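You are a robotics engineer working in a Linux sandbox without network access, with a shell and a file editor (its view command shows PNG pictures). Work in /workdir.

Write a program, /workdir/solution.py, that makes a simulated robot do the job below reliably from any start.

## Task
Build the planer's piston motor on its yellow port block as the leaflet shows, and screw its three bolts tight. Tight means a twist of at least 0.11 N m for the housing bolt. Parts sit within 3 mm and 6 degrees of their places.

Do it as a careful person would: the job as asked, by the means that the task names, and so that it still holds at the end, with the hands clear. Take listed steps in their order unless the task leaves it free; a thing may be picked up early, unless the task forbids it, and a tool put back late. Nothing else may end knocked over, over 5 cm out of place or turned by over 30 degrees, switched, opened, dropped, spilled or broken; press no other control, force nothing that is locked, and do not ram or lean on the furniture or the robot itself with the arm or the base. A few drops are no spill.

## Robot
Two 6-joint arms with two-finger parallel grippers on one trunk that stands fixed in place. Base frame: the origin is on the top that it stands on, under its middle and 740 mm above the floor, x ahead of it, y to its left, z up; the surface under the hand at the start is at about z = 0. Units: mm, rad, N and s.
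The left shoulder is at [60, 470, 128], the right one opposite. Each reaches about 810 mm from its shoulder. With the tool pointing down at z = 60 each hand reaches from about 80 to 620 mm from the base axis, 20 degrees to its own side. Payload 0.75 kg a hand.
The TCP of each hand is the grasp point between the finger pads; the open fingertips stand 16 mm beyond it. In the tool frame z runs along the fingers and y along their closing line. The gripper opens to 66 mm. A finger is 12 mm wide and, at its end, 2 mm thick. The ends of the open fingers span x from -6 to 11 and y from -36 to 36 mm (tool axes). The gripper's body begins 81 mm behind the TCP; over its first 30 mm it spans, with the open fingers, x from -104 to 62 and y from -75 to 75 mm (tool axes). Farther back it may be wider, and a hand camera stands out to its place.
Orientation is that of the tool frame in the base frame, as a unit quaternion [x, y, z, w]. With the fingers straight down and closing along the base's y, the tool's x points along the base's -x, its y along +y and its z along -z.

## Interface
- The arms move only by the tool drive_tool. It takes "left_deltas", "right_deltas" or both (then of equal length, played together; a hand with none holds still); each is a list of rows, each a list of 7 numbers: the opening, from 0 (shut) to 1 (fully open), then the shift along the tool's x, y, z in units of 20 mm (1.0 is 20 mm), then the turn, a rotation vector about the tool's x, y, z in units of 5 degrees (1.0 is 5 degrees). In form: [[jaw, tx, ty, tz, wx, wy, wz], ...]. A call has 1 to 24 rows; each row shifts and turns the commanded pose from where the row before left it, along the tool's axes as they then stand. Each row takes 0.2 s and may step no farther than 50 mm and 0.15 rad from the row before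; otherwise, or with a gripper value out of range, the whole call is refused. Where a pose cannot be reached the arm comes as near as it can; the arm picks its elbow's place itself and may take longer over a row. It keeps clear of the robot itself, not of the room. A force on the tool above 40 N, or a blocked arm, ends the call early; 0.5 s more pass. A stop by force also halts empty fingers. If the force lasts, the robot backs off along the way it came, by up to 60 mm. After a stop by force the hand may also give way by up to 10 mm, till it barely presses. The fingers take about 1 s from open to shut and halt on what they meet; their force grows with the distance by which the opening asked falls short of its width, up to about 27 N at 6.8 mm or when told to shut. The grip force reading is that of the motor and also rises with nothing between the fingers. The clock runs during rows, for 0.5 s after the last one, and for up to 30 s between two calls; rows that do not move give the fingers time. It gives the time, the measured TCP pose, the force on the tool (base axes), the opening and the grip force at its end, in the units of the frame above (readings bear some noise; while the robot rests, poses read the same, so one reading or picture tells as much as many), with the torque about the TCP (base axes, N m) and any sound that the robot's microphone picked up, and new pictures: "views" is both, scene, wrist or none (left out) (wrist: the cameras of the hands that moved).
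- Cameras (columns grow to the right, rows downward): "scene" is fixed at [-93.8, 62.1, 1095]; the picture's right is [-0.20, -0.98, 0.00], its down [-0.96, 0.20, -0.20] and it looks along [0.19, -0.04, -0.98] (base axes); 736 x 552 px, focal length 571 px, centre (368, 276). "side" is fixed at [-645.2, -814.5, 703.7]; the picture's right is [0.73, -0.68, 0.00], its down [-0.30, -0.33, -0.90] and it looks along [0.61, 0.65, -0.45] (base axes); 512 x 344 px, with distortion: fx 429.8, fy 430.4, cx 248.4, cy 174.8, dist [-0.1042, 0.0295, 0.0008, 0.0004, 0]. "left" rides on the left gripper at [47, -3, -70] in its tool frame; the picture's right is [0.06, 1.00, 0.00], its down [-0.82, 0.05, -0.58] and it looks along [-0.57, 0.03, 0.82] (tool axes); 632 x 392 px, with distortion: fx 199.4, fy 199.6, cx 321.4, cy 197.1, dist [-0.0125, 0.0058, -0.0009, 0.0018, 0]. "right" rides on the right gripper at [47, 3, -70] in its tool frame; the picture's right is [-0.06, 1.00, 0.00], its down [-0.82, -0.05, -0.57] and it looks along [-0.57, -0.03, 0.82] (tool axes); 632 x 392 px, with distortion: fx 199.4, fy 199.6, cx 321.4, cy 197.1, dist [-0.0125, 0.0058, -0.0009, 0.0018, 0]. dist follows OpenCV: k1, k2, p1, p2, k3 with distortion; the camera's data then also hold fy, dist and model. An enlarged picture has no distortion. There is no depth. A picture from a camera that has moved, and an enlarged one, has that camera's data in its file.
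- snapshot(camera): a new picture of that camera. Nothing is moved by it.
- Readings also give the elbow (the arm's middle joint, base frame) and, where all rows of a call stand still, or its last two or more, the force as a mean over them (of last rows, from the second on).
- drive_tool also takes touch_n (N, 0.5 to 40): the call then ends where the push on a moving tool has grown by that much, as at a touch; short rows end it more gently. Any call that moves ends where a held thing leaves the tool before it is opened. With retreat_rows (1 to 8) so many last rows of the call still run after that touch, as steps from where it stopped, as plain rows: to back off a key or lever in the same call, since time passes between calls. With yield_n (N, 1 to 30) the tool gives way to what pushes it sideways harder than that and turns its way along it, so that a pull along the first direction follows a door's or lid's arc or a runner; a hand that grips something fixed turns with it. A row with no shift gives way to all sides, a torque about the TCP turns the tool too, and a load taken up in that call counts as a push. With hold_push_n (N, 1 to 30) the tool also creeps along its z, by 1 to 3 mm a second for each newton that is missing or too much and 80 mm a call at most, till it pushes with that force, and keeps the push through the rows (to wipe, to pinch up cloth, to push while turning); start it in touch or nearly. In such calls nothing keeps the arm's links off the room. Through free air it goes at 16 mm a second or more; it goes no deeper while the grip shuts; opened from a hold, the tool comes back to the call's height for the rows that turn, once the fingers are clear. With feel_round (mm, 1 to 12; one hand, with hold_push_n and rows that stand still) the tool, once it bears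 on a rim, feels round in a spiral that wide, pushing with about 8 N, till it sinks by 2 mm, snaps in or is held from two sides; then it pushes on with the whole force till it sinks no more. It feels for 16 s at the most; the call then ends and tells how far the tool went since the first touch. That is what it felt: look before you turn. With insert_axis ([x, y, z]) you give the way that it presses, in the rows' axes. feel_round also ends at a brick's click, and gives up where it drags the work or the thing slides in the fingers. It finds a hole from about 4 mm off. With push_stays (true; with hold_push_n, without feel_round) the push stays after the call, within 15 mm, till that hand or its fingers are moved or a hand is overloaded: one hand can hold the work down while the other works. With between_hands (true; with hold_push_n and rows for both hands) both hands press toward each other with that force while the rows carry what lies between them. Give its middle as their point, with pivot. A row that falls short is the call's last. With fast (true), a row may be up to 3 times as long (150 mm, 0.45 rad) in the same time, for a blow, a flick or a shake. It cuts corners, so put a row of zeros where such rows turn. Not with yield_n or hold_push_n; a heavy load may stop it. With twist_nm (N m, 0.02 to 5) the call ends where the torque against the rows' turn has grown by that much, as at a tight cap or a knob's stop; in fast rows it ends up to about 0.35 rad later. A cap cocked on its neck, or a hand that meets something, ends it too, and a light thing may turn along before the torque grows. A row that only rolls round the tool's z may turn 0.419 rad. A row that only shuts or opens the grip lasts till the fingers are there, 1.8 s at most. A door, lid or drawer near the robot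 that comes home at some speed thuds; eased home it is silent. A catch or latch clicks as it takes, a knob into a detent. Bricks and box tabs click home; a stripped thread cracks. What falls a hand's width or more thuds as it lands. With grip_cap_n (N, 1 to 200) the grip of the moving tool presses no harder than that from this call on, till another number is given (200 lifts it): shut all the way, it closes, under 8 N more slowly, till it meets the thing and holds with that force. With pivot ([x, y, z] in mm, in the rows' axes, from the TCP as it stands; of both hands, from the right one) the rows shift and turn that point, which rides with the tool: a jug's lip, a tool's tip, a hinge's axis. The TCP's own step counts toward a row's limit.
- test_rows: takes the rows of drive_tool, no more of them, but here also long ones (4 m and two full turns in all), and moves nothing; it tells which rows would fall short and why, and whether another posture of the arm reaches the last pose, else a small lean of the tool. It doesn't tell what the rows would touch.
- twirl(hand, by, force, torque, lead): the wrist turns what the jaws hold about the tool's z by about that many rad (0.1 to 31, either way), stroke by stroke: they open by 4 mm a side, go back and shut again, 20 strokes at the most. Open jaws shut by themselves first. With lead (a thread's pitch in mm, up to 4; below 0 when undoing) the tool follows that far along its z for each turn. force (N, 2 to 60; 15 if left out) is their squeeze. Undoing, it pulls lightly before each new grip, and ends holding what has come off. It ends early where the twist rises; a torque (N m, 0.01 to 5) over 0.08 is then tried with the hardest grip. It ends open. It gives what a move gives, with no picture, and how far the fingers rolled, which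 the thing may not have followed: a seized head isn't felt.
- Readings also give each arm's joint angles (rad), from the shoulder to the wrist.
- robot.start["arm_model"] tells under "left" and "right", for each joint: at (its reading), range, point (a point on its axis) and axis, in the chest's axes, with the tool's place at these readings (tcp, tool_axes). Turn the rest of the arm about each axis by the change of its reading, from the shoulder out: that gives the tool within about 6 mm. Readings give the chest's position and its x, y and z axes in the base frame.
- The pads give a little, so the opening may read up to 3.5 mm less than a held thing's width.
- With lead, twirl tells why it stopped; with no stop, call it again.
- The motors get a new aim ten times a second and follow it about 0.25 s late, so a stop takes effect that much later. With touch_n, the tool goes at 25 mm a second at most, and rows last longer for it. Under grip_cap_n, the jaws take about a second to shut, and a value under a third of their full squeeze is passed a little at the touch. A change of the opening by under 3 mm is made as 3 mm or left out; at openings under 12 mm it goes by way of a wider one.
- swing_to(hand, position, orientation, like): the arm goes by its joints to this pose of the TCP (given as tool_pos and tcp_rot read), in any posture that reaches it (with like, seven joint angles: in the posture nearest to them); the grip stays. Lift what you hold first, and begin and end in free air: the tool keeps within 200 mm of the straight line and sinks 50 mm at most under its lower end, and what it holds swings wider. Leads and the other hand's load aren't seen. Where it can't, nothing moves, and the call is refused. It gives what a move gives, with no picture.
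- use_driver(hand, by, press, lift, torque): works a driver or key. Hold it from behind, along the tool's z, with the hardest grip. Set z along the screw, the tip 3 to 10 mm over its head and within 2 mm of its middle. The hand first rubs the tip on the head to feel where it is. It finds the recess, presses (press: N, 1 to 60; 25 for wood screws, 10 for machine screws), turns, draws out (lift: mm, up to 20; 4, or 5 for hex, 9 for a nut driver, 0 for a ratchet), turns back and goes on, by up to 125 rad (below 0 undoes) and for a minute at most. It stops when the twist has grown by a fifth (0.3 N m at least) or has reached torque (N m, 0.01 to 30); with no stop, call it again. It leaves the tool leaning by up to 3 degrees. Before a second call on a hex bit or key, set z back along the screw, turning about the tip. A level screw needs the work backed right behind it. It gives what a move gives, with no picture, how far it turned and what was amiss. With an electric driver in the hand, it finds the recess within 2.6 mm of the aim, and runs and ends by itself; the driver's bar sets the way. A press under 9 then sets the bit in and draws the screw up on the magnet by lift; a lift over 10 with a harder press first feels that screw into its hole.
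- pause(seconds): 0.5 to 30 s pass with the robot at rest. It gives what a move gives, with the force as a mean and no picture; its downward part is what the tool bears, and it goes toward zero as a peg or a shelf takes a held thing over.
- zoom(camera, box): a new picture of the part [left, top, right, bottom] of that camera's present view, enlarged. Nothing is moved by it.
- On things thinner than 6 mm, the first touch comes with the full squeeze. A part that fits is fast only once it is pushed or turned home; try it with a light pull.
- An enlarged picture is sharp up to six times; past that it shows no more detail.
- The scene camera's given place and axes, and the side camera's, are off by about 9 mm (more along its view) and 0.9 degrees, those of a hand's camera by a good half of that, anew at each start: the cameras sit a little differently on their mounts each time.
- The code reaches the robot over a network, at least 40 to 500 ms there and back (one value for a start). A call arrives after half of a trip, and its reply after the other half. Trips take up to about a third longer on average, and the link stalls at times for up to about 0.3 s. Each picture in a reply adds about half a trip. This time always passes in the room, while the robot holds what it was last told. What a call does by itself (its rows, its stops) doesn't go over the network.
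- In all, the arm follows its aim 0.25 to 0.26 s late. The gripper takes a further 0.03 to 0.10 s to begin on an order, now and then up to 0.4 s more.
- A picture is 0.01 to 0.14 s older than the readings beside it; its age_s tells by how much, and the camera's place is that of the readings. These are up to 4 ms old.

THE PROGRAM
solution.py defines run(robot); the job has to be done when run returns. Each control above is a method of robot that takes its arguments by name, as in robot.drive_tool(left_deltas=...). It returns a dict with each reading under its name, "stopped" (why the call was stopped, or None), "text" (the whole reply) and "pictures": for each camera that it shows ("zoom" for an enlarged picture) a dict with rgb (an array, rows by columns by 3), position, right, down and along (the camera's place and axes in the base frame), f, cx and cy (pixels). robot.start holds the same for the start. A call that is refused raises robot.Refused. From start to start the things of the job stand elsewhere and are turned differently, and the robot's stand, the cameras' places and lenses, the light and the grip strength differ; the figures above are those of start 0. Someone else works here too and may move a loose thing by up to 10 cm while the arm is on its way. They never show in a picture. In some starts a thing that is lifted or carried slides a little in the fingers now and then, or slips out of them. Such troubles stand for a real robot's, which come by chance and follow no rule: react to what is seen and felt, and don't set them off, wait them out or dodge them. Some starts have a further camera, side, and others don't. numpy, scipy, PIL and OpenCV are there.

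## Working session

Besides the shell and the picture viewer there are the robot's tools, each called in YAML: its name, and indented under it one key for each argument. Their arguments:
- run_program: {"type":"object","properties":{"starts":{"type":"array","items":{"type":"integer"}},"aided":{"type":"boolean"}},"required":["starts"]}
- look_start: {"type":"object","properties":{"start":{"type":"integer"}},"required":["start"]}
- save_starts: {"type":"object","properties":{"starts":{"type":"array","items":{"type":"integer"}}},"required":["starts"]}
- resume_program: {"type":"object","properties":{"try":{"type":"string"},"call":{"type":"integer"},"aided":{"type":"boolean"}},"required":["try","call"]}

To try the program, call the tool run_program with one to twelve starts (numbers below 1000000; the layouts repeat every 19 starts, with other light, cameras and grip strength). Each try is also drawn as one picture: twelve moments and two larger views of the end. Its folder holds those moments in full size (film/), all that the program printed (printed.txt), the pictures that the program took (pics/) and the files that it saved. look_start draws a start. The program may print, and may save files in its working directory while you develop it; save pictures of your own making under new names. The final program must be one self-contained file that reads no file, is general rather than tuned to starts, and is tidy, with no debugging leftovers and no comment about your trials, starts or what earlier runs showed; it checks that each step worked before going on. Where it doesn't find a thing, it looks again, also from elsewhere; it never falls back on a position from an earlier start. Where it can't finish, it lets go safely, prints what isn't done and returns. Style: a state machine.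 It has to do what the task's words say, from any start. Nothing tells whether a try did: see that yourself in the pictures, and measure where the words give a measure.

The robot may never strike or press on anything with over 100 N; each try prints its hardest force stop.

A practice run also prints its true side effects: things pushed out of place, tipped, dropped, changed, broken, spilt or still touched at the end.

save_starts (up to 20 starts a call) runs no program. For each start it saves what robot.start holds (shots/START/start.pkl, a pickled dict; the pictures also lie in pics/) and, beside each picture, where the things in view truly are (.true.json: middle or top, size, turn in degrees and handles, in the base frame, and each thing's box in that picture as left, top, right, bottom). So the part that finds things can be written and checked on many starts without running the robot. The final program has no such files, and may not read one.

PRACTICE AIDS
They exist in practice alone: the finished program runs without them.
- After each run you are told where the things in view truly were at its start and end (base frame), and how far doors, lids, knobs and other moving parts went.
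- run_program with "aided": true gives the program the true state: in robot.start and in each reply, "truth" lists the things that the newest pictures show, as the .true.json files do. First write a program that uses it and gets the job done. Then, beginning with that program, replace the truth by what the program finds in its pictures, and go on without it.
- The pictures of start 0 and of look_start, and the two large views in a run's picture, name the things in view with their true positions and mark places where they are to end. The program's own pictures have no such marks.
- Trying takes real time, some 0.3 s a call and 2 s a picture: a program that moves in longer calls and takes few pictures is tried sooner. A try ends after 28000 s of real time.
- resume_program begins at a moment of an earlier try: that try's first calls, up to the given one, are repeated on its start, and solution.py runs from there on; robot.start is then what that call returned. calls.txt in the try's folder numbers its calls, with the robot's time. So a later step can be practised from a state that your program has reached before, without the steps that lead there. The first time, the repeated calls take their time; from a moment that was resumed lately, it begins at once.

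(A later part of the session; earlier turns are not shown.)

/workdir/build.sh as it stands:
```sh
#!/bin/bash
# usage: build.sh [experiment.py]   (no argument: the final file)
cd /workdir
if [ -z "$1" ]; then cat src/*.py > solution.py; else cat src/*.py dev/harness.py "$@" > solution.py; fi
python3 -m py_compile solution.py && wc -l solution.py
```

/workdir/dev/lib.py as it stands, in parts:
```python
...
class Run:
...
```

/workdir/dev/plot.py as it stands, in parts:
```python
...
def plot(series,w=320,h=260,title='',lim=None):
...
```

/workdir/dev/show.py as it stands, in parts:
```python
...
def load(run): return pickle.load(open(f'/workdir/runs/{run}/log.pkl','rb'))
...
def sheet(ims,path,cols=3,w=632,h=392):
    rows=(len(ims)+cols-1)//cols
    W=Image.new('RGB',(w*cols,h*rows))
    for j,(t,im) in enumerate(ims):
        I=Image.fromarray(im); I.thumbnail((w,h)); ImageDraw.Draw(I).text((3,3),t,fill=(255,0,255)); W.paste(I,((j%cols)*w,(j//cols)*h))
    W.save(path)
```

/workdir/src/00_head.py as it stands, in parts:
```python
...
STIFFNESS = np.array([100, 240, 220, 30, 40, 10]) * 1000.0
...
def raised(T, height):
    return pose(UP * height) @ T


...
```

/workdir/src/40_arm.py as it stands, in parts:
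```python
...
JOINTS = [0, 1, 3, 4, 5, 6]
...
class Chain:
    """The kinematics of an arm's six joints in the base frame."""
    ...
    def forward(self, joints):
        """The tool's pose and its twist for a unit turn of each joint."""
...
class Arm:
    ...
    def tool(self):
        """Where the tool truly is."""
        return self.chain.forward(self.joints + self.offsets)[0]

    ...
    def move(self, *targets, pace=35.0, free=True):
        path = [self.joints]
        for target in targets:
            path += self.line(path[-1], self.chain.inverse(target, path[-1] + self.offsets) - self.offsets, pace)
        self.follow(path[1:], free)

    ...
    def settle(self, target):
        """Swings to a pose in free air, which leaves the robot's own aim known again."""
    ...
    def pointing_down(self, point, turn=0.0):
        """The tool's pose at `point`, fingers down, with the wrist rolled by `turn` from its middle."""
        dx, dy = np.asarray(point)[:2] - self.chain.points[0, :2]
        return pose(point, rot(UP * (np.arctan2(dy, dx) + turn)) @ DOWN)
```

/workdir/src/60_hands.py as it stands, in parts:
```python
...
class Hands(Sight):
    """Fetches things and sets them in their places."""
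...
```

```bash
cd /workdir && cat src/25_fingers.py src/30_estimate.py src/50_sight.py src/60_hands.py; cat dev/setup5.py dev/e7.py
```

```text
class Fingers:
    """The edges of a gripper's two fingers at one opening, in the tool frame."""

    period, radius = 0.0, 40.0
    NEAR, FAR, OUTER = np.array([[0.194, 0.105, -1], [-0.353, 0.098, -1], [0.198, 0.453, -1]])

    def __init__(self, width):
        near, far = np.array([7.8, width / 2 - 0.05, TIP]), np.array([-2.25, width / 2 - 0.05, TIP])
        outer = near + [0, 1.55, 0]
        lines = [(near, far, 24), (near, outer, 3), (near, near + 45 * self.NEAR, 30),
                 (far, far + 45 * self.FAR, 45), (outer, outer + 45 * self.OUTER, 45)]
        points = np.vstack([np.linspace(a, b, 2 * count + 1)[1::2] for a, b, count in lines])
        tangents = np.vstack([np.tile((b - a) / np.linalg.norm(b - a), (count, 1)) for a, b, count in lines])
        knuckle, root = outer + 58 * self.OUTER, far + 78 * self.FAR
        cover = np.array([far, near, outer, knuckle, knuckle + [0, 90, 0], root + [0, 90, 0], root])
        mirror = np.array([1, -1, 1])
        self.points, self.tangents = np.r_[points, points * mirror], np.r_[tangents, tangents * mirror]
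        self.covers = [cover, cover * mirror]

    def contours(self, eye):
        return self.points, self.tangents

    def hides(self, points, eye, slack):
        return np.zeros(len(points), bool)

    def mask(self, view, mount):
        """Marks the fingers in a view from the camera at `mount`."""
        for cover in self.covers:
            corners = np.round(view.project(apply(inv(mount), cover))).astype(np.int32)
            cv2.fillPoly(view.mask, [corners], 1)
            cv2.polylines(view.mask, [corners], True, 1, int(3 + view.f / 60))


# ------------------------------------------------------------------------------------- estimate

class Thing:
    """A part or a fixture in the room."""

    def __init__(self, shape, T):
        self.shape, self.pose = shape, T

    def nudge(self, twist):
        self.pose = moved(self.pose, twist)

    def corners(self, margin=0.0):
        """Points that enclose the thing."""
        rim = ring(self.shape.radius + margin, 12)
        return apply(self.pose, [(x, y, z) for x, y in rim for z in (0, self.shape.height)])


class SceneCamera:
    name = "scene"

    def __init__(self, robot, estimate):
        self.lens = View(robot.start["pictures"]["scene"])
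        self.pose = self.lens.given
        estimate.reset(self, spread(self.pose, [7, 7, 14, 0.012, 0.012, 0.012]))

    def nudge(self, twist):
        self.pose = moved(self.pose, twist)

    def as_camera(self):
        """The camera's pose, and how that changes with its six unknowns."""
        return self.pose, np.eye(6)


class Estimate:
    """A Kalman filter over six unknowns of each member: a pose, or an arm's joint offsets."""

    def __init__(self):
        self.members, self.P = [], np.zeros((0, 0))

    def span(self, member):
        if member not in self.members:
            self.members.append(member)
            self.P = np.pad(self.P, (0, 6))
        first = 6 * self.members.index(member)
        return slice(first, first + 6)

    def loosen(self, member, covariance):
        span = self.span(member)
        self.P[span, span] += covariance

    def reset(self, member, covariance):
        span = self.span(member)
        self.P[span], self.P[:, span] = 0, 0
        self.P[span, span] = covariance

    def sighting(self, eye, thing):
        """The pose in which a camera should see a thing, its covariance and its derivative."""
        camera, camera_jacobian = eye.as_camera()
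        axes = np.kron(np.eye(2), camera[:3, :3].T)
        H = np.zeros((6, len(self.P)))
        H[:, self.span(thing)] = axes
        H[:, self.span(eye)] = -axes @ carried(thing.pose[:3, 3] - camera[:3, 3]) @ camera_jacobian
        T = inv(camera) @ thing.pose
        distance = np.linalg.norm(T[:3, 3])
        noise = np.diag(np.r_[[0.0007 * distance] * 3, [0.15 / thing.shape.radius] * 3] ** 2)
        noise[:3, :3] += 0.003 ** 2 * np.outer(T[:3, 3], T[:3, 3])
        return T, H @ self.P @ H.T + noise, H

    def update(self, eye, thing, fit):
        T, doubt, H = self.sighting(eye, thing)
        stiffness = np.linalg.inv(doubt)
        gain = self.P @ H.T @ stiffness
        self.P = self.P - gain @ (doubt - np.linalg.inv(stiffness + fit.information)) @ gain.T
        self.P = (self.P + self.P.T) / 2
        for member, step in zip(self.members, (gain @ twist_between(T, fit.T)).reshape(-1, 6)):
            member.nudge(step)
            self.loosen(member, np.diag((0.03 * step) ** 2))


# ---------------------------------------------------------------------------------------- sight

class Sight:
    """Takes pictures and keeps the estimate of where the things and the hands are."""

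    def __init__(self, robot):
        self.robot, self.estimate, self.things = robot, Estimate(), []
        self.scene = SceneCamera(robot, self.estimate)
        self.left, self.right = (Arm(robot, side, self.estimate) for side in ("left", "right"))

    def picture(self, eye, points=None, most=3.5):
        """A new view, enlarged as far as still shows all the points."""
        size = np.array(eye.lens.mask.shape[::-1], float)
        half, middle = size / 2, size / 2
        if points is not None:
            pixels = np.clip(eye.lens.project(apply(inv(eye.as_camera()[0]), points)), 0, size)
            half = half * max((np.ptp(pixels, axis=0) / size).max(), 1 / most)
            middle = np.clip((pixels.min(axis=0) + pixels.max(axis=0)) / 2, half, size - half)
        box = np.round(np.r_[middle - half, middle + half]).astype(int).tolist()
        view = View(self.robot.zoom(camera=eye.name, box=box)["pictures"]["zoom"])
        if eye is not self.scene:
            Fingers(eye.width).mask(view, eye.mount)
        return view

    def calibrate(self, arm):
        """Finds where the hand's camera sits, from the edges of the fingers."""
        view, fingers, nominal = self.picture(arm), Fingers(arm.width), inv(arm.mount)
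        view.mask[:] = 0
        doubt = carried(nominal[:3, 3]) @ np.diag(np.square([4, 4, 5, 0.007, 0.007, 0.007])) @ carried(nominal[:3, 3]).T
        fits = []
        for depth in np.arange(-12, 13, 3):
            T = pose((0, 0, depth)) @ nominal
            T[:3, 3] = shift_search(view, *visible_edges(view, fingers, T), 30) @ T[:3, 3]
            fits.append(fit_edges(view, fingers, T, nominal, doubt, (), 3))
        fit = max(fits, key=lambda fit: fit.support)
        if fit.support > 0.55:
            arm.mount = inv(fit.T)
        return fit.support > 0.55

    def screens(self, eye, thing):
        """What may hide part of a thing from a camera, as (shape, pose in the camera's frame)."""
        back = inv(eye.as_camera()[0])

        def cone(thing):
            middle = apply(back @ thing.pose, UP * thing.shape.height / 2)
            distance = np.linalg.norm(middle)
            return middle / distance, np.arcsin(min(1, np.hypot(thing.shape.radius, thing.shape.height / 2) / distance))
        axis, angle = cone(thing)
        return [(other.shape, back @ other.pose) for other in self.things
                if other is not thing and np.arccos(np.clip(cone(other)[0] @ axis, -1, 1)) < angle + cone(other)[1]]

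    def observe(self, eye, view, thing, least=0.25):
        """Fits a thing in a view and takes the fit into the estimate. Tells whether it was seen."""
        T, doubt, _ = self.estimate.sighting(eye, thing)
        fit = locate(view, thing.shape, T, doubt, self.screens(eye, thing))
        if fit.support > least:
            self.estimate.update(eye, thing, fit)
        return fit.support > least

    def add(self, shape, T, slack, turn):
        """Enters a thing that stands upright near T, within about `slack` mm and `turn` rad."""
        thing = Thing(shape, T)
        self.things.append(thing)
        self.estimate.reset(thing, np.diag(np.square([slack, slack, 0.3, 0.002, 0.002, turn])))
        return thing

    def tiles(self, area):
        """Enlarged scene views that cover an area (x0, y0, x1, y1), each with its own part of it."""
        xs, ys = (np.linspace(area[i], area[i + 2], int((area[i + 2] - area[i]) / 300) + 2) for i in (0, 1))
        tiles = []
        for x0, x1 in zip(xs, xs[1:]):
            for y0, y1 in zip(ys, ys[1:]):
                corners = [(x, y, z) for x in (x0 - 40, x1 + 40) for y in (y0 - 40, y1 + 40) for z in (0, 50)]
                tiles.append((self.picture(self.scene, corners, 6), (x0, y0, x1, y1)))
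        return tiles

    def forget(self, thing):
        if thing in self.things:
            self.things.remove(thing)

    def kind_of_disc(self, view, shape, T):
        """Which of the four parts with the same round outline a view shows at T."""
        supports = {}
        for rival, face in DISCS.items():
            place = T @ upright(z=DISCS[shape] - face)
            supports[rival] = locate(view, rival, place, spread(place, [0.7, 0.7, 3, 0.01, 0.01, 2])).support
        return next(rival for rival in DISCS if supports[rival] > 0.85 * max(supports.values()))

    def search(self, eye, tiles, shape, floors, least):
        """Searches views, each in its own area, for a thing that is not yet known."""
        camera = eye.as_camera()[0]
        places = [(score, T, view) for view, area in tiles for floor in floors
                  for score, T in plan_search(view, camera, shape, floor, area, 4) if not self.occupied(T, shape)]
        fits = []
        for _, T, view in sorted(places, key=lambda place: -place[0])[:4]:
            seen = inv(camera) @ T
            fits.append((locate(view, shape, seen, spread(seen, [2, 2, 10, 0.015, 0.015, 0.03])), T, view))
        for fit, T, view in sorted(fits, key=lambda entry: -entry[0].support):
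            if fit.support > least and (shape not in DISCS or self.kind_of_disc(view, shape, fit.T) is shape):
                thing = self.add(shape, T, 40, 0.1)
                self.estimate.update(eye, thing, fit)
                return thing
        return None

    def occupied(self, T, shape):
        """Whether a known thing stands where this one would."""
        return any(solid.gaps(apply(inv(thing.pose), [T[:3, 3]]))[0] < 0.3 * min(shape.radius, 30)
                   for thing in self.things for solid in thing.shape.solids if solid.top > 3.5)

    def look(self, arm, *things, focus=None, margin=10.0):
        """One picture from a hand: checks its load and places the things. Tells which were seen."""
        focus = list(focus or things[-1:])
        if arm.load:
            arm.load.pose = arm.tool() @ arm.grip
            focus.append(arm.load)
        view = self.picture(arm, np.vstack([thing.corners(margin) for thing in focus]))
        if arm.load:
            self.check_grip(arm, view)
        seen = [self.observe(arm, view, thing) for thing in things]
        if arm.load:
            arm.load.pose = arm.tool() @ arm.grip
        return seen

    def check_grip(self, arm, view):
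        """Measures how the load sits in the fingers."""
        T = inv(arm.mount) @ arm.grip
        axes = np.kron(np.eye(2), arm.mount[:3, :3].T)
        lever = carried(arm.grip[:3, 3] - [0, 0, TIP - 4])
        doubt = axes @ lever @ np.diag(np.square([1.0, 0.5, 1.0, 0.008, 0.02, 0.03])) @ lever.T @ axes.T
        fit = locate(view, arm.load.shape, T, doubt)
        if fit.support < 0.25:
            raise Trouble("the %s is not seen in the fingers" % arm.load.shape.name)
        arm.grip = arm.mount @ fit.T
        arm.load.pose = arm.tool() @ arm.grip


# ------------------------------------------------------------------------------------- handling

GRIPS = {VALVE: (0.0, 59), BARREL: (24.0, 60), GUIDE: (7.8, 24), RETAINER: (-0.3, 60), PISTON: (41.0, 14),
         SHAFT: (90.0, 16), THRUST: (0.0, 59), HOUSING: (83.5, 30), BOLT: (94.5, 13)}
PAD = 1.5


def hand_points(width):
    """Points on the outside of a gripper and its camera, in the tool frame."""
    fingers = [(x, sign * (width / 2 + 2 + 0.55 * back), TIP - back)
               for back in (0, 15, 30, 45, 60) for x in (-3 - 0.35 * back, 8 + 0.2 * back) for sign in (-1, 1)]
    body = [(x, y, -81) for x in np.linspace(-104, 62, 6) for y in np.linspace(-75, 75, 6)]
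    camera = [(x, y, -55) for x in (35, 70) for y in (-25, 0, 25)]
    return np.array(fingers + body + camera)


class Hands(Sight):
    """Fetches things and sets them in their places."""

    def obstacles(self, points, *but):
        """For each solid in the room, how far the points lie beside it, and the height of its top."""
        return [(solid.gaps(apply(inv(thing.pose), points)), thing.pose[2, 3] + solid.top)
                for thing in self.things if thing not in but for solid in thing.shape.solids]

    def clearance(self, tool, width, *but):
        points = apply(tool, hand_points(width))
        return min(np.maximum(gaps, points[:, 2] - top).min() for gaps, top in self.obstacles(points, *but))

    def travel(self, arm, target):
        """Carries the tool over everything on its way, and down to the target."""
        here = arm.tool()
        hang, reach = TIP, 45
        if arm.load:
            hang, reach = max(TIP, arm.grip[2, 3]), max(45, arm.load.shape.radius)
        level = 0
        for gaps, top in self.obstacles(np.linspace(here[:3, 3], target[:3, 3], 20), arm.load):
            if gaps.min() < 150:
                level = max(level, top + 22 + (hang if gaps.min() < reach + 25 else -55))
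        arm.move(*[raised(T, level - T[2, 3]) for T in (here, target) if T[2, 3] < level], target)

    def park(self, arm):
        x, y, _ = arm.chain.points[0]
        self.travel(arm, arm.pointing_down((x + 290, y, 240)))

    def grasp_pose(self, arm, thing, turn):
        height = GRIPS[thing.shape][0]
        tool = arm.pointing_down(apply(thing.pose, UP * (height + TIP)), turn)
        return tool @ pose((-PAD, 0, 0))

    def grasp(self, arm, thing, turns=np.arange(-90, 91, 15) * DEG):
        """Takes hold of a thing that stands upright, and lifts it."""
        height, width = GRIPS[thing.shape]
        opening = min(OPENING, width + 12)
        turn = max(turns, key=lambda turn: min(self.clearance(self.grasp_pose(arm, thing, turn), opening, thing), 15)
                   - 3 * abs(turn))
        depth = thing.shape.height - height
        arm.jaw = opening / OPENING
        self.travel(arm, raised(self.grasp_pose(arm, thing, turn), depth + 45))
        for above, margin in ((45, 35), (8, 12)):
            if above < 45:
                arm.move(raised(self.grasp_pose(arm, thing, turn), depth + above), pace=15)
            if not self.look(arm, thing, margin=margin)[0]:
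                raise Trouble("the %s is not at its place" % thing.shape.name)
        tips = np.array([0, 0, TIP])
        arm.steer(raised(self.grasp_pose(arm, thing, turn), depth + 4), tips, [0.6, 0.6, 2, 0.01, 0.01, 0.02])
        arm.move(raised(self.grasp_pose(arm, thing, turn), 1.0), pace=8)
        self.look(arm, thing)
        arm.steer(self.grasp_pose(arm, thing, turn), tips, [0.5, 0.5, 0.5, 0.008, 0.008, 0.02])
        arm.set_jaw(0)
        if abs(arm.width - width + 1.5) > 3.5:
            raise Trouble("the fingers missed the %s" % thing.shape.name)
        arm.load, arm.grip = thing, inv(arm.tool()) @ thing.pose
        arm.grip[1, 3] = 0
        self.look(arm, focus=[thing])
def setup(rob):
    S=Hands(rob)
    for arm in (S.left,S.right):
        arm.settle(raised(arm.tool(),15)); S.park(arm)
    area=(0,-400,450,400); wide=[(S.picture(S.scene,[(x,y,0) for x in (-20,470) for y in (-430,430)]),area)]; tiles=S.tiles(area)
    S.by={}
    for sh,fl in ((BLOCK,0),(TRAY,0),(STAND,0),(HOUSING,0),(BARREL,0),(VALVE,13),(RETAINER,13),(THRUST,13),(GUIDE,0)):
        S.by[sh.name]=t=S.search(S.scene,wide if sh.radius>70 else tiles,sh,[fl],0.3 if sh.radius>70 else 0.42); note('found',sh.name,t and (t.pose[:3,3],yaw_of(t.pose)/DEG))
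    B=S.by[BLOCK.name]
    for arm in (S.right,S.left):
        S.travel(arm,arm.pointing_down(B.pose[:3,3]+UP*200)); note('calib',S.calibrate(arm))
        S.look(arm,B,margin=50); note('offsets',1000*arm.offsets,B.pose[:3,3])
        arm.move(arm.pointing_down(B.pose[:3,3]+UP*140,0.6)); S.look(arm,B); note('offsets',1000*arm.offsets,B.pose[:3,3])
        arm.move(arm.pointing_down(B.pose[:3,3]+UP*140,-0.6)); S.look(arm,B); note('offsets',1000*arm.offsets,B.pose[:3,3])
        if arm is S.right:
            for n in (TRAY,STAND):
                t=S.by[n.name]
                for turn in (0,1):
                    arm.move(raised(arm.tool(),190-arm.tool()[2,3]),arm.pointing_down(t.pose[:3,3]+UP*190,turn)); S.look(arm,t,margin=25); note('offsets',1000*arm.offsets,t.pose[:3,3])
            S.park(arm)
    return S
def dev_main(rob):
    S=Hands(rob); arm=S.left
    arm.settle(raised(arm.tool(),15)); arm.move(arm.pointing_down((300,300,230)),arm.pointing_down((210,0,200)),arm.pointing_down((210,0,130)))
    for j,st in ((3,1),(4,1),(0,0.7),(2,2.5),(5,1.5)):
        a0=arm.aim.copy()
        for k in list(range(1,15))+list(range(13,-1,-1)):
            rob.tag='j%d'%j; arm.drive([a0+np.eye(6)[j]*k*st/1000]); LOG[-1][4]['aim']=arm.aim; LOG[-1][4]['q']=arm.joints
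```

```bash
cd /workdir; cat dev/e6.py; cat dev/plot.py dev/show.py
```

```text
def show(S,arm,t):
    other=S.right if arm is S.left else S.left; sg=1 if arm is S.left else -1
    hang=arm.grip[2,3]; mid=np.array([235,sg*10,250.]); home=other.tool()
    arm.move(raised(arm.tool(),200-arm.tool()[2,3]),arm.pointing_down(mid+UP*(hang-min(t.shape.height/2,35))))
    S.look(arm,focus=[t]); c=apply(t.pose,UP*t.shape.height/2); note('shown',t.shape.name,arm.grip[:3,3],arm.width)
    for pitch in (70,88,112):
        R=other.pointing_down(c)[:3,:3]@rot([0,-pitch*DEG,0])
        if (R[:,2]@(c-other.chain.points[0]))<0 : R=other.pointing_down(c)[:3,:3]@rot([0,pitch*DEG,0])
        T=pose(c-R@[15,0,75+t.shape.radius],R)
        other.move(*([raised(T@pose((0,0,-30)),40)] if pitch==70 else []),T)
        v=S.picture(other,t.corners(10),6); Tc,doubt,_=S.estimate.sighting(other,t)
        locate(v,t.shape,inv(other.as_camera()[0])@t.pose,spread(Tc,[4,4,4,.02,.02,.03]))
    R=other.pointing_down(c)[:3,:3]; other.move(raised(T@pose((0,0,-30)),60)); other.move(home)
def dev_main(rob):
    S=setup(rob); checkpoint(S,'setup')
    tray,stand=S.by[TRAY.name],S.by[STAND.name]
    todo={0:[VALVE,BARREL,GUIDE],1:[RETAINER,THRUST,HOUSING],2:[PISTON],3:[SHAFT],4:[BOLT]}[START]
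    for sh in todo:
        arm=S.left
        if START>1:
            arm=S.right; S.park(S.left)
            base,xy={PISTON:(tray,(0,0)),SHAFT:(stand,SHAFT_HOLE),BOLT:(stand,BOLT_HOLES[1])}[sh]
            t=S.add(sh,base.pose@upright(*xy,4),1.5,1.0)
            if sh is BOLT:
                S.travel(arm,arm.pointing_down(apply(t.pose,UP*170))); S.look(arm,stand,t)
                turns=wrap(yaw_of(t.pose)-yaw_of(arm.pointing_down(t.pose[:3,3])@pose(rotation=DOWN)),60*DEG)+np.array([0.0])
        else: t=S.by[sh.name]
        S.grasp(arm,t,*([turns] if sh is BOLT else [])); note('grasped',arm.width,arm.grip[:3,3],rotvec(arm.grip[:3,:3]@DOWN)/DEG); T=arm.tool()
        arm.move(raised(T,40),pace=8); S.look(arm,focus=[t]); note('lifted',arm.width,arm.grip[:3,3],rotvec(arm.grip[:3,:3]@DOWN)/DEG)
        show(S,arm,t)
        if START<2:
            arm.move(raised(T,150),raised(T,20)); arm.move(raised(T,-1),pace=5,free=False); arm.load=None; arm.set_jaw(66); arm.move(raised(T,60),pace=15)
        checkpoint(S,'shown')
import numpy as np, cv2
def plot(series,w=320,h=260,title='',lim=None):
    im=np.full((h,w,3),255,'u1'); X=np.concatenate([s[0] for s in series]);Y=np.concatenate([s[1] for s in series])
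    x0,x1,y0,y1=lim or (X.min(),X.max()+1e-9,Y.min(),Y.max()+1e-9)
    f=lambda x,y:(int(30+(x-x0)/(x1-x0)*(w-40)),int(h-20-(y-y0)/(y1-y0)*(h-40)))
    if y0<0<y1: cv2.line(im,f(x0,0),f(x1,0),(200,200,200))
    if x0<0<x1: cv2.line(im,f(0,y0),f(0,y1),(200,200,200))
    cols=[(200,0,0),(0,0,200),(0,150,0),(200,120,0),(150,0,150),(0,150,150)]*9
    for s,c in zip(series,cols):
        P=[f(*p) for p in zip(s[0],s[1])]
        if len(s)<3:
            for a,b in zip(P,P[1:]): cv2.line(im,a,b,c,1,cv2.LINE_AA)
        for a in P: cv2.circle(im,a,2,c,-1)
    for t,p in ((title,(60,12)),('%.1f'%y1,(0,22)),('%.1f'%y0,(0,h-22)),('%.1f'%x0,(25,h-4)),('%.1f'%x1,(w-45,h-4))): cv2.putText(im,t,p,0,.4,(0,0,0))
    return im
import pickle,sys,numpy as np
from PIL import Image, ImageDraw
def load(run): return pickle.load(open(f'/workdir/runs/{run}/log.pkl','rb'))
def pics(log):
    out=[]
    for i,(n,tag,k,o) in enumerate(log):
        for c,p in (o.get('pictures') or {}).items(): out.append((i,tag,k.get('camera',c),p))
    return out
def sheet(ims,path,cols=3,w=632,h=392):
    rows=(len(ims)+cols-1)//cols
    W=Image.new('RGB',(w*cols,h*rows))
    for j,(t,im) in enumerate(ims):
        I=Image.fromarray(im); I.thumbnail((w,h)); ImageDraw.Draw(I).text((3,3),t,fill=(255,0,255)); W.paste(I,((j%cols)*w,(j//cols)*h))
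    W.save(path)
```

```bash
cd /workdir && cat > dev/c1.py <<'E'
from lib import *
from plot import plot
r=Run('009_start0')
ims=[]
for tag in ('j3','j4','j0','j2','j5'):
    L=[e for e in r.log if e[2]==tag]
    aim=np.array([e[4]['aim'] for e in L]); q=np.array([e[4]['q'] for e in L]); raw=np.array([np.array(e[4]['left_joint angles'])[JOINTS] for e in L]); P=np.array([e[4]['left_tool_pos'] for e in L]); Q=np.array([e[4]['left_tcp_rot'] for e in L])
    j=int(tag[1])
    print(tag)
    for a,b,c,p,qq,e in zip(aim,q,raw,P,Q,L): print('%6.1f'%(1000*(a-aim[0])[j]),np.round(1000*(c-raw[0]),1),np.round(p-P[0],1),np.round(1000*(qq-Q[0]),1), np.round(e[3]['left_deltas'][0][1:],3))
E
python3 dev/c1.py | cut -c1-170 | head -90
```

```text
j3
   0.0 [0. 0. 0. 0. 0. 0.] [0. 0. 0.] [0. 0. 0. 0.] [-0.   -0.01 -0.    0.01 -0.   -0.  ]
   1.0 [ 0. -1.  0.  0.  0.  0.] [ 0.  -0.1  0.1] [ 0.  0. -1.  0.] [-0.   -0.01 -0.    0.01 -0.   -0.  ]
   2.0 [ 0. -1.  0.  0.  0.  0.] [ 0.  -0.2  0.2] [ 1. -1. -1.  0.] [-0.   -0.01 -0.    0.01 -0.   -0.  ]
   3.0 [ 0. -1. -2.  4.  5.  0.] [-0.7  0.2  0.6] [ 0. -1. -1. -2.] [-0.   -0.01 -0.    0.01 -0.   -0.  ]
   4.0 [ 0. -1. -6.  4.  7.  0.] [-0.3 -0.6  2. ] [ 0.  0. -2. -1.] [-0.   -0.01 -0.    0.01 -0.   -0.  ]
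   5.0 [ 0. -1. -7.  4.  7.  0.] [-0.3 -0.9  2.3] [ 0.  0. -2. -1.] [-0.   -0.01 -0.    0.01 -0.   -0.  ]
   6.0 [ 0. -1. -7.  4.  7.  0.] [-0.5 -1.   2.5] [ 0.  0. -2. -1.] [-0.   -0.01 -0.    0.01 -0.   -0.  ]
   7.0 [ 0. -1. -7.  5.  7.  0.] [-1.2 -1.3  2.6] [ 0.  0. -3.  0.] [-0.   -0.01 -0.    0.01 -0.   -0.  ]
   8.0 [ 0. -1. -9.  5.  7.  0.] [-1.2 -1.4  2.7] [ 0.  0. -3.  0.] [-0.   -0.01 -0.    0.01 -0.   -0.  ]
   9.0 [ 0. -1. -9.  9.  7.  0.] [-1.7 -1.7  2.9] [ 0. -1. -5. -2.] [-0.   -0.01 -0.    0.01 -0.   -0.  ]
  10.0 [  0.  -1. -11.   9.   7.   0.] [-2.1 -1.8  3.2] [ 0. -1. -5. -2.] [-0.   -0.01 -0.    0.01 -0.   -0.  ]
  11.0 [  0.  -1. -11.  12.   7.   0.] [-2.6 -2.1  3.4] [ 0. -1. -7. -2.] [-0.   -0.01 -0.    0.01 -0.   -0.  ]
  12.0 [  0.  -1. -11.  12.   7.   0.] [-2.6 -2.3  3.6] [ 0. -1. -7. -2.] [-0.   -0.01 -0.    0.01 -0.   -0.  ]
  13.0 [  0.  -1. -13.  12.   7.   0.] [-2.3 -2.5  3.8] [ 0. -1. -7. -2.] [-0.   -0.01 -0.    0.01 -0.   -0.  ]
  12.0 [  0.  -1. -13.  12.   7.   0.] [-2.3 -2.5  3.8] [ 0. -1. -7. -2.] [-0.    0.01 -0.   -0.01  0.    0.  ]
  11.0 [  0.  -1. -13.  12.   7.   0.] [-2.4 -2.5  3.8] [ 0. -1. -7. -2.] [-0.    0.01 -0.   -0.01  0.    0.  ]
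  10.0 [  2.  -1. -11.  12.   7.   0.] [-2.4 -2.5  3.7] [ 0. -1. -7. -2.] [-0.    0.01 -0.   -0.01  0.    0.  ]
   9.0 [  2.  -1. -11.  12.   7.   0.] [-2.5 -2.4  3.6] [ 0. -1. -7. -2.] [-0.    0.01 -0.   -0.01  0.    0.  ]
   8.0 [  0.  -1. -11.  12.   7.   0.] [-2.5 -2.3  3.5] [ 0. -1. -7. -2.] [-0.    0.01 -0.   -0.01  0.    0.  ]
   7.0 [  0.  -1. -11.  12.   7.   0.] [-2.4 -2.3  3.6] [ 0. -1. -7. -2.] [-0.    0.01 -0.   -0.01  0.    0.  ]
   6.0 [  0.  -1. -11.  12.   7.   0.] [-2.4 -2.3  3.6] [ 0. -1. -7. -2.] [-0.    0.01 -0.   -0.01  0.    0.  ]
   5.0 [  0.  -1. -11.  12.   7.   0.] [-2.3 -2.3  3.6] [ 0. -1. -7. -2.] [-0.    0.01 -0.   -0.01  0.    0.  ]
   4.0 [  0.  -1. -11.   7.   7.   1.] [-1.4 -1.8  3.6] [ 0. -1. -5.  0.] [-0.    0.01 -0.   -0.01  0.    0.  ]
   3.0 [  0.  -1. -11.   7.   7.   1.] [-1.5 -1.8  3.6] [ 0. -1. -5.  0.] [-0.    0.01 -0.   -0.01  0.    0.  ]
   2.0 [  0.  -1. -11.   7.   7.   1.] [-1.5 -1.8  3.6] [ 0. -1. -5.  0.] [-0.    0.01 -0.   -0.01  0.    0.  ]
   1.0 [  0.  -1. -11.   7.   7.   1.] [-1.5 -1.8  3.6] [ 0. -1. -5.  0.] [-0.    0.01 -0.   -0.01  0.    0.  ]
   0.0 [  0.  -1. -11.   7.   7.   1.] [-1.5 -1.9  3.7] [ 0. -1. -5.  0.] [-0.    0.01 -0.   -0.01  0.    0.  ]
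  -1.0 [  0.  -1. -11.   7.   7.   1.] [-1.5 -2.   3.8] [ 0. -1. -5.  0.] [-0.    0.01 -0.   -0.01  0.    0.  ]
j4
   0.0 [0. 0. 0. 0. 0. 0.] [0. 0. 0.] [0. 0. 0. 0.] [ 0.01 -0.   -0.    0.    0.01  0.  ]
   1.0 [0. 0. 0. 0. 0. 0.] [ 0.  -0.1  0.1] [0. 0. 0. 0.] [ 0.01 -0.   -0.    0.    0.01  0.  ]
   2.0 [0. 0. 0. 0. 0. 0.] [ 0.  -0.1  0.2] [0. 0. 1. 1.] [ 0.01 -0.   -0.    0.    0.01  0.  ]
   3.0 [ 0.  0.  0. -2.  0.  0.] [0.  0.  0.1] [0. 0. 1. 1.] [ 0.01 -0.   -0.    0.    0.01  0.  ]
   4.0 [ 0.  0.  0. -2.  0.  0.] [0.1 0.1 0. ] [0. 0. 1. 0.] [ 0.01 -0.   -0.    0.    0.01  0.  ]
   5.0 [ 0.  0.  2. -2.  0.  0.] [0.1 0.2 0. ] [0. 0. 1. 0.] [ 0.01 -0.   -0.    0.    0.01  0.  ]
   6.0 [ 0.  0.  2. -2.  0.  0.] [ 0.1  0.3 -0.1] [0. 0. 1. 0.] [ 0.01 -0.   -0.    0.    0.01  0.  ]
   7.0 [ 0.  0.  4. -2.  0.  0.] [ 0.1  0.6 -0.5] [0. 0. 2. 0.] [ 0.01 -0.   -0.    0.    0.01  0.  ]
   8.0 [ 0.  0.  4. -2.  3.  0.] [-0.1  1.1 -0.6] [ 0.  1.  2. -1.] [ 0.01 -0.   -0.    0.    0.01  0.  ]
   9.0 [ 0.  0.  4. -2.  3.  0.] [-0.1  1.1 -0.6] [ 0.  1.  2. -1.] [ 0.01 -0.   -0.    0.    0.01  0.  ]
  10.0 [ 0.  0.  4. -2.  3.  0.] [-0.1  1.2 -0.5] [ 0.  1.  2. -1.] [ 0.01 -0.   -0.    0.    0.01  0.  ]
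  11.0 [ 0.  0.  4. -2.  3.  0.] [-0.1  1.2 -0.5] [ 0.  0.  3. -2.] [ 0.01 -0.   -0.    0.    0.01  0.  ]
  12.0 [ 0.  0.  4. -2.  3.  0.] [-0.1  1.3 -0.5] [ 0.  0.  3. -2.] [ 0.01 -0.   -0.    0.    0.01  0.  ]
  13.0 [ 0.  0.  7. -2.  3.  0.] [-0.1  2.  -1.4] [ 0.  0.  3. -2.] [ 0.01 -0.   -0.    0.    0.01  0.  ]
  12.0 [ 0.  0.  7. -5.  7.  2.] [ 0.3  2.5 -1.3] [-1.  1.  6. -3.] [-0.01  0.   -0.   -0.   -0.01 -0.  ]
  11.0 [ 2.  0.  7. -7.  7.  4.] [ 0.   2.4 -1.3] [-1.  1.  6. -2.] [-0.01  0.   -0.   -0.   -0.01 -0.  ]
  10.0 [ 2.  0.  7. -7.  7.  4.] [-0.1  2.4 -1.2] [-1.  1.  6. -2.] [-0.01  0.   -0.   -0.   -0.01 -0.  ]
   9.0 [ 2.  0.  6. -7.  7.  4.] [-0.1  2.3 -1. ] [-1.  1.  6. -2.] [-0.01  0.   -0.   -0.   -0.01 -0.  ]
   8.0 [ 2.  0.  6. -7.  7.  4.] [-0.2  2.3 -0.8] [-1.  1.  6. -2.] [-0.01  0.   -0.   -0.   -0.01 -0.  ]
   7.0 [ 2.  0.  4. -7.  8.  4.] [-0.2  2.3 -0.6] [-1.  1.  6. -2.] [-0.01  0.   -0.   -0.   -0.01 -0.  ]
   6.0 [ 2.  0.  4. -7.  8.  4.] [-0.2  2.1 -0.4] [-1.  1.  6. -2.] [-0.01  0.   -0.   -0.   -0.01 -0.  ]
   5.0 [ 2.  0.  4. -5.  8.  4.] [-0.6  1.9 -0.2] [-1.  1.  5. -2.] [-0.01  0.   -0.   -0.   -0.01 -0.  ]
   4.0 [ 2.  0.  2. -5.  8.  4.] [-0.5  1.8 -0.2] [-1.  1.  5. -2.] [-0.01  0.   -0.   -0.   -0.01 -0.  ]
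   3.0 [ 2.  0.  2. -7.  3.  4.] [0.1 1.3 0. ] [-1.  1.  4.  0.] [-0.01  0.   -0.   -0.   -0.01 -0.  ]
   2.0 [ 2.  0.  4. -7.  3.  4.] [ 0.   1.4 -0.1] [-1.  1.  4.  0.] [-0.01  0.   -0.   -0.   -0.01 -0.  ]
   1.0 [ 2.  0.  4. -7.  3.  4.] [ 0.   1.4 -0.2] [-1.  1.  4.  0.] [-0.01  0.   -0.   -0.   -0.01 -0.  ]
   0.0 [ 2.  0.  4. -7.  3.  5.] [-0.1  1.3 -0.2] [-1.  1.  4.  0.] [-0.01  0.   -0.   -0.   -0.01 -0.  ]
  -1.0 [ 2.  0.  4. -7.  3.  5.] [-0.1  1.2 -0.1] [-1.  1.  4.  0.] [-0.01  0.   -0.   -0.   -0.01 -0.  ]
j0
   0.0 [0. 0. 0. 0. 0. 0.] [0. 0. 0.] [0. 0. 0. 0.] [ 0.   -0.02 -0.    0.   -0.    0.01]
   0.7 [2. 0. 0. 0. 0. 0.] [-0.1 -0.1  0. ] [0. 0. 0. 0.] [ 0.   -0.02 -0.    0.   -0.    0.01]
   1.4 [2. 0. 0. 0. 0. 0.] [ 0.  -0.2  0.1] [0. 0. 0. 0.] [ 0.   -0.02 -0.    0.   -0.    0.01]
   2.1 [ 2.  0. -2.  0.  0.  0.] [-0.1 -0.2  0.3] [0. 0. 0. 0.] [ 0.   -0.02 -0.    0.   -0.    0.01]
   2.8 [ 2.  0. -2.  2.  0. -5.] [-0.2 -0.7  0.3] [ 2. -1. -1.  0.] [ 0.   -0.02 -0.    0.   -0.    0.01]
   3.5 [ 2.  0. -4.  4.  0. -5.] [-0.3 -0.9  0.4] [ 2. -1. -2.  0.] [ 0.   -0.02 -0.    0.   -0.    0.01]
   4.2 [ 2.  0. -4.  4.  0. -5.] [-0.3 -1.   0.5] [ 2. -1. -2.  0.] [ 0.   -0.02 -0.    0.   -0.    0.01]
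   4.9 [ 2.  0. -4.  4.  0. -5.] [-0.3 -1.1  0.6] [ 2. -1. -2.  0.] [ 0.   -0.02 -0.    0.   -0.    0.01]
   5.6 [ 2.  0. -4.  4.  0. -5.] [-0.3 -1.2  0.7] [ 2. -1. -2.  0.] [ 0.   -0.02 -0.    0.   -0.    0.01]
   6.3 [ 2.  0. -4.  4.  0. -5.] [-0.4 -1.2  0.7] [ 2. -1. -3.  1.] [ 0.   -0.02 -0.    0.   -0.    0.01]
   7.0 [ 2.  0. -4.  4.  0. -5.] [-0.4 -1.2  0.7] [ 2. -1. -2.  0.] [ 0.   -0.02 -0.    0.   -0.    0.01]
   7.7 [ 2.  0. -4.  4.  0. -5.] [-0.5 -1.2  0.6] [ 2. -1. -2.  0.] [ 0.   -0.02 -0.    0.   -0.    0.01]
   8.4 [ 2.  0. -4.  4.  0. -5.] [-0.6 -1.2  0.6] [ 2. -1. -2.  0.] [ 0.   -0.02 -0.    0.   -0.    0.01]
   9.1 [ 3.  0. -4.  4. -1. -5.] [-1.2 -1.4  0.5] [ 2. -1. -3.  1.] [ 0.   -0.02 -0.    0.   -0.    0.01]
   8.4 [ 3.  0. -2.  4. -1. -5.] [-1.9 -1.6  0. ] [ 3. -2. -3.  1.] [ 0.    0.02 -0.   -0.    0.   -0.01]
   7.7 [ 5.  0. -2.  4. -1. -5.] [-2.  -1.6  0. ] [ 3. -2. -2.  0.] [ 0.    0.02 -0.   -0.    0.   -0.01]
   7.0 [ 5.  0. -2.  4. -1. -5.] [-2.  -1.6  0. ] [ 3. -2. -3.  1.] [ 0.    0.02 -0.   -0.    0.   -0.01]
   6.3 [ 5.  0. -2.  4. -1. -5.] [-2.  -1.7  0.2] [ 3. -2. -3.  1.] [ 0.    0.02 -0.   -0.    0.   -0.01]
   5.6 [ 5.  0. -4.  4. -1. -5.] [-1.9 -1.8  0.3] [ 3. -2. -3.  1.] [ 0.    0.02 -0.   -0.    0.   -0.01]
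   4.9 [ 3.  0. -4.  4. -1. -5.] [-1.9 -1.8  0.3] [ 3. -2. -3.  1.] [ 0.    0.02 -0.   -0.    0.   -0.01]
   4.2 [ 3.  0. -4.  4. -1. -5.] [-1.8 -1.8  0.3] [ 3. -2. -3.  1.] [ 0.    0.02 -0.   -0.    0.   -0.01]
   3.5 [ 3.  0. -4.  4. -1. -5.] [-1.8 -1.8  0.3] [ 2. -1. -3.  1.] [ 0.    0.02 -0.   -0.    0.   -0.01]
   2.8 [ 3.  0. -4.  4. -1. -6.] [-1.5 -1.7  0.4] [ 3. -2. -3.  1.] [ 0.    0.02 -0.   -0.    0.   -0.01]
   2.1 [ 3.  0. -4.  4. -1. -6.] [-1.4 -1.7  0.4] [ 3. -2. -3.  1.] [ 0.    0.02 -0.   -0.    0.   -0.01]
   1.4 [ 3.  0. -4.  4. -1. -6.] [-1.2 -1.6  0.8] [ 3. -2. -3.  1.] [ 0.    0.02 -0.   -0.    0.   -0.01]
   0.7 [ 3.  0. -4.  4. -1. -6.] [-1.2 -1.6  0.7] [ 3. -2. -3.  1.] [ 0.    0.02 -0.   -0.    0.   -0.01]
   0.0 [ 3.  0. -4.  4. -1. -6.] [-1.1 -1.6  0.6] [ 3. -2. -3.  1.] [ 0.    0.02 -0.   -0.    0.   -0.01]
  -0.7 [ 2.  0. -4.  4. -1. -8.] [-0.3 -1.2  0.3] [ 4. -3. -3.  0.] [ 0.    0.02 -0.   -0.    0.   -0.01]
j2
   0.0 [0. 0. 0. 0. 0. 0.] [0. 0. 0.] [0. 0. 0. 0.] [ 0.03 -0.    0.04  0.    0.03  0.  ]
   2.5 [0. 0. 0. 0. 0. 3.] [ 0.1  0.1 -0.3] [-1.  1.  1. -1.] [ 0.03 -0.    0.04  0.    0.03  0.  ]
```

```bash
cd /workdir && cat > dev/c1.py <<'E'
from lib import *
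from plot import plot
r=Run('009_start0')
st=pickle.load(open('/workdir/shots/0/start.pkl','rb')); ch=Chain(st,'left')
L=[e for e in r.log if e[2].startswith('j')]
aim=np.array([e[4]['aim'] for e in L]); q=np.array([e[4]['q'] for e in L])
tau=[]
for e in L:
    T,J=ch.forward(e[4]['q']); W=np.r_[e[4]['left_force'],1000*np.array(e[4]['left_ft_torque'])]; tau.append(-J.T@W/1000)
tau=np.array(tau); n=np.arange(len(L)); ims=[]
for j in range(6):
    a=1000*(aim[:,j]-aim[0,j]); b=1000*(q[:,j]-q[0,j]); c=b+1000*tau[:,j]/(STIFFNESS[j]/1000)
    ims.append(('',plot([(n,a),(n,b),(n,c)],760,300,'joint %d: aim red, q blue, q+tau/k green'%j)))
sheet(ims,'/workdir/pics/c1.png',2,760,300)
print(L[3][4].get('text')); print(L[3][4].keys()); print(np.diff([e[4]['time'] for e in L])[:10])
E
python3 dev/c1.py
```

```text
None
dict_keys(['stopped', 'time', 'left_tool_pos', 'left_tcp_rot', 'left_force', 'left_ft_torque', 'left_grip_width', 'left_grasp_force', 'left_joint angles', 'left_elbow', 'right_tool_pos', 'right_tcp_rot', 'right_force', 'right_ft_torque', 'right_grip_width', 'right_grasp_force', 'right_joint angles', 'right_elbow', "left joints allow a turn about the tool's z of", 'chest position', 'chest axes', 'aim', 'q'])
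[1.  1.1 1.  1.1 1.1 1.  1.1 1.  1.1 1. ]
```

View /workdir/pics/c1.png

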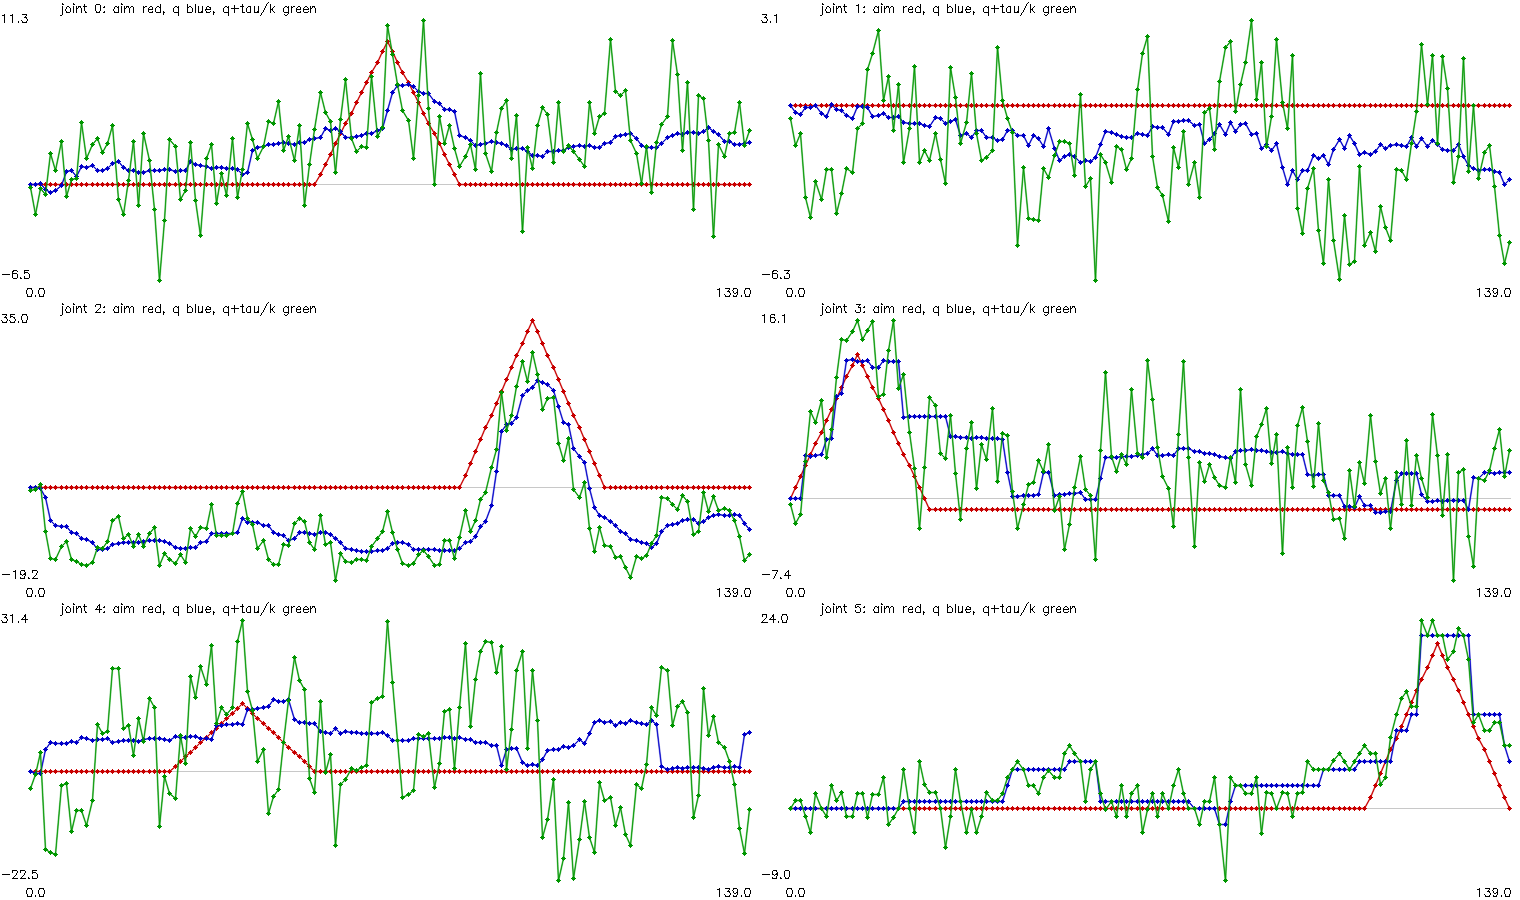

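```bash
cd /workdir && cat >> dev/c1.py <<'E'
F=np.array([e[4]['left_force'] for e in L]); M=np.array([e[4]['left_ft_torque'] for e in L]); R=ch.forward(q[0])[0][:3,:3]
F2=np.array([e[4]['right_force'] for e in L]); M2=np.array([e[4]['right_ft_torque'] for e in L])
P=np.array([e[4]['left_tool_pos'] for e in L]); PA=np.array([ch.forward(a)[0][:3,3] for a in aim])
ims=[('',plot([(n,(F@R)[:,i]) for i in range(3)],760,300,'force tool xyz')),('',plot([(n,(M@R)[:,i]) for i in range(3)],760,300,'torque tool xyz')),
('',plot([(n,F2[:,i]) for i in range(3)],760,300,'right force')),('',plot([(n,M2[:,i]) for i in range(3)],760,300,'right torque')),
('',plot([(n,((P-P[0])@R)[:,i]) for i in range(3)],760,300,'pos tool xyz')),('',plot([(n,((PA-PA[0])@R)[:,i]) for i in range(3)],760,300,'aim tool xyz'))]
sheet(ims,'/workdir/pics/c1.png',2,760,300)
print(np.ptp([e[4]['right_tool_pos'] for e in L],axis=0))
E
python3 dev/c1.py | tail -1; tail -3 runs/009_start0/calls.txt | cut -c1-600
```

```text
[0.1 0.1 0.2]
140 152.1 s drive_tool
141 153.2 s drive_tool
142 154.2 s drive_tool
```

View /workdir/pics/c1.png

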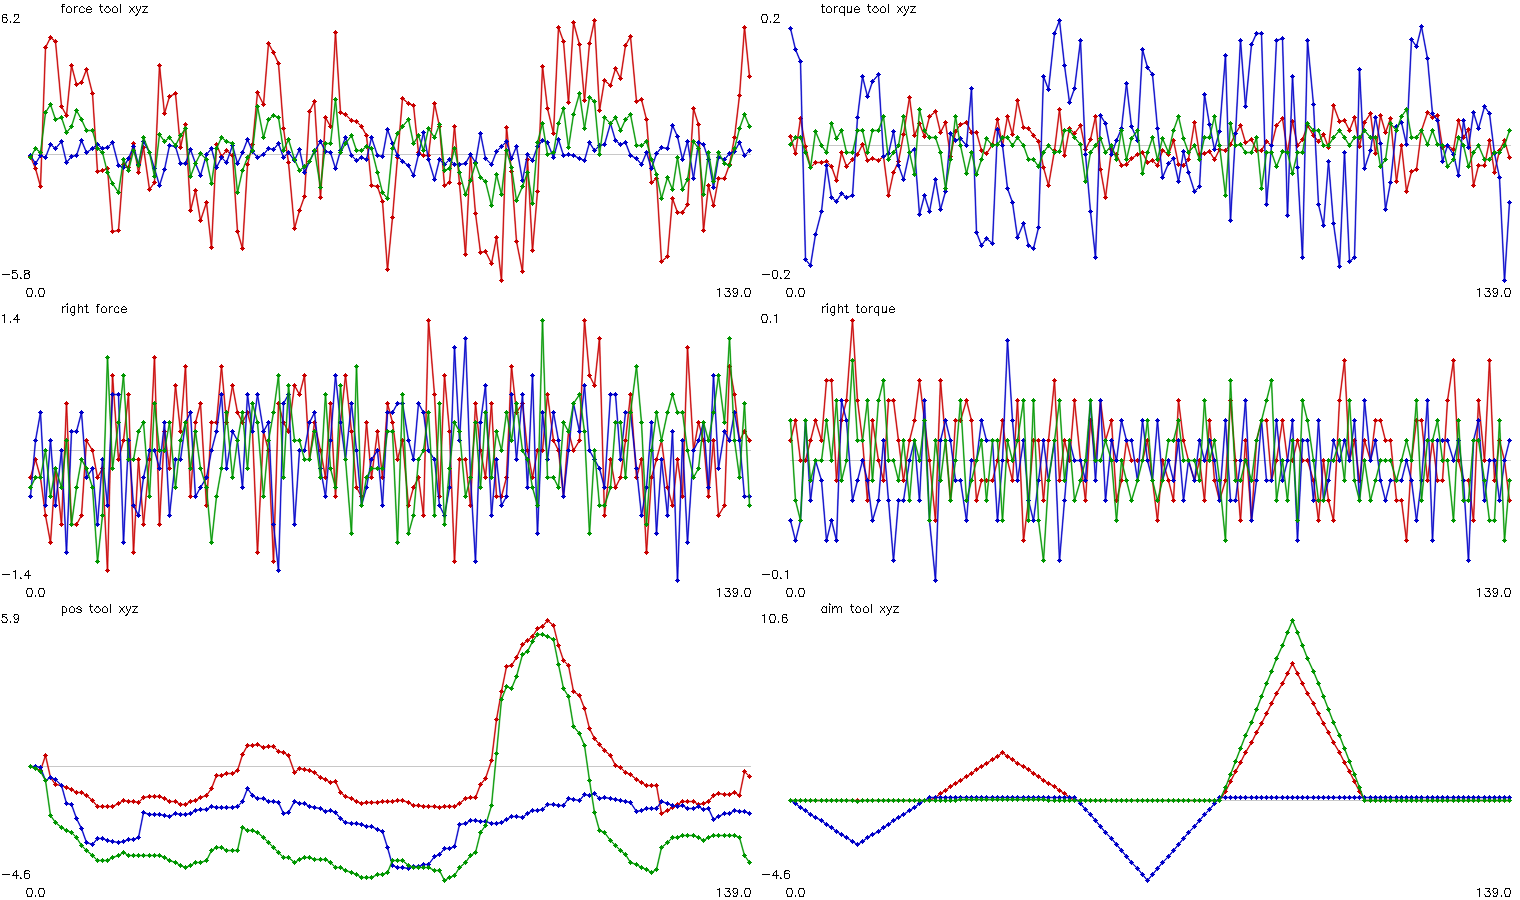

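```bash
cd /workdir && cat > dev/e8.py <<'E'
def dev_main(rob):
    S=Hands(rob); arm=S.left
    arm.settle(raised(arm.tool(),15)); arm.move(arm.pointing_down((300,300,230)),arm.pointing_down((210,0,200)),arm.pointing_down((210,0,130)))
    Z=[1,0,0,0,0,0,0]
    def rep(tag,n,f):
        rob.tag=tag
        for i in range(n): f(i)
    rep('pause',12,lambda i:rob.pause(seconds=0.5))
    rep('zero',20,lambda i:rob.drive_tool(left_deltas=[Z]))
    rep('pause2',8,lambda i:rob.pause(seconds=0.5))
    rep('tiny',20,lambda i:rob.drive_tool(left_deltas=[[1,0,0,0,0,0,1e-4*(-1)**i]]))
    rep('zero8',12,lambda i:rob.drive_tool(left_deltas=[Z]*8))
    rep('roll',20,lambda i:rob.drive_tool(left_deltas=[[1,0,0,0,0,0,0.3*(-1)**i]]))
    rep('roll0',20,lambda i:rob.drive_tool(left_deltas=[[1,0,0,0,0,0,0.3*(-1)**i],Z,Z,Z]))
    rep('pause3',8,lambda i:rob.pause(seconds=0.5))
E
./build.sh dev/e8.py
```

```text
1065 solution.py
```

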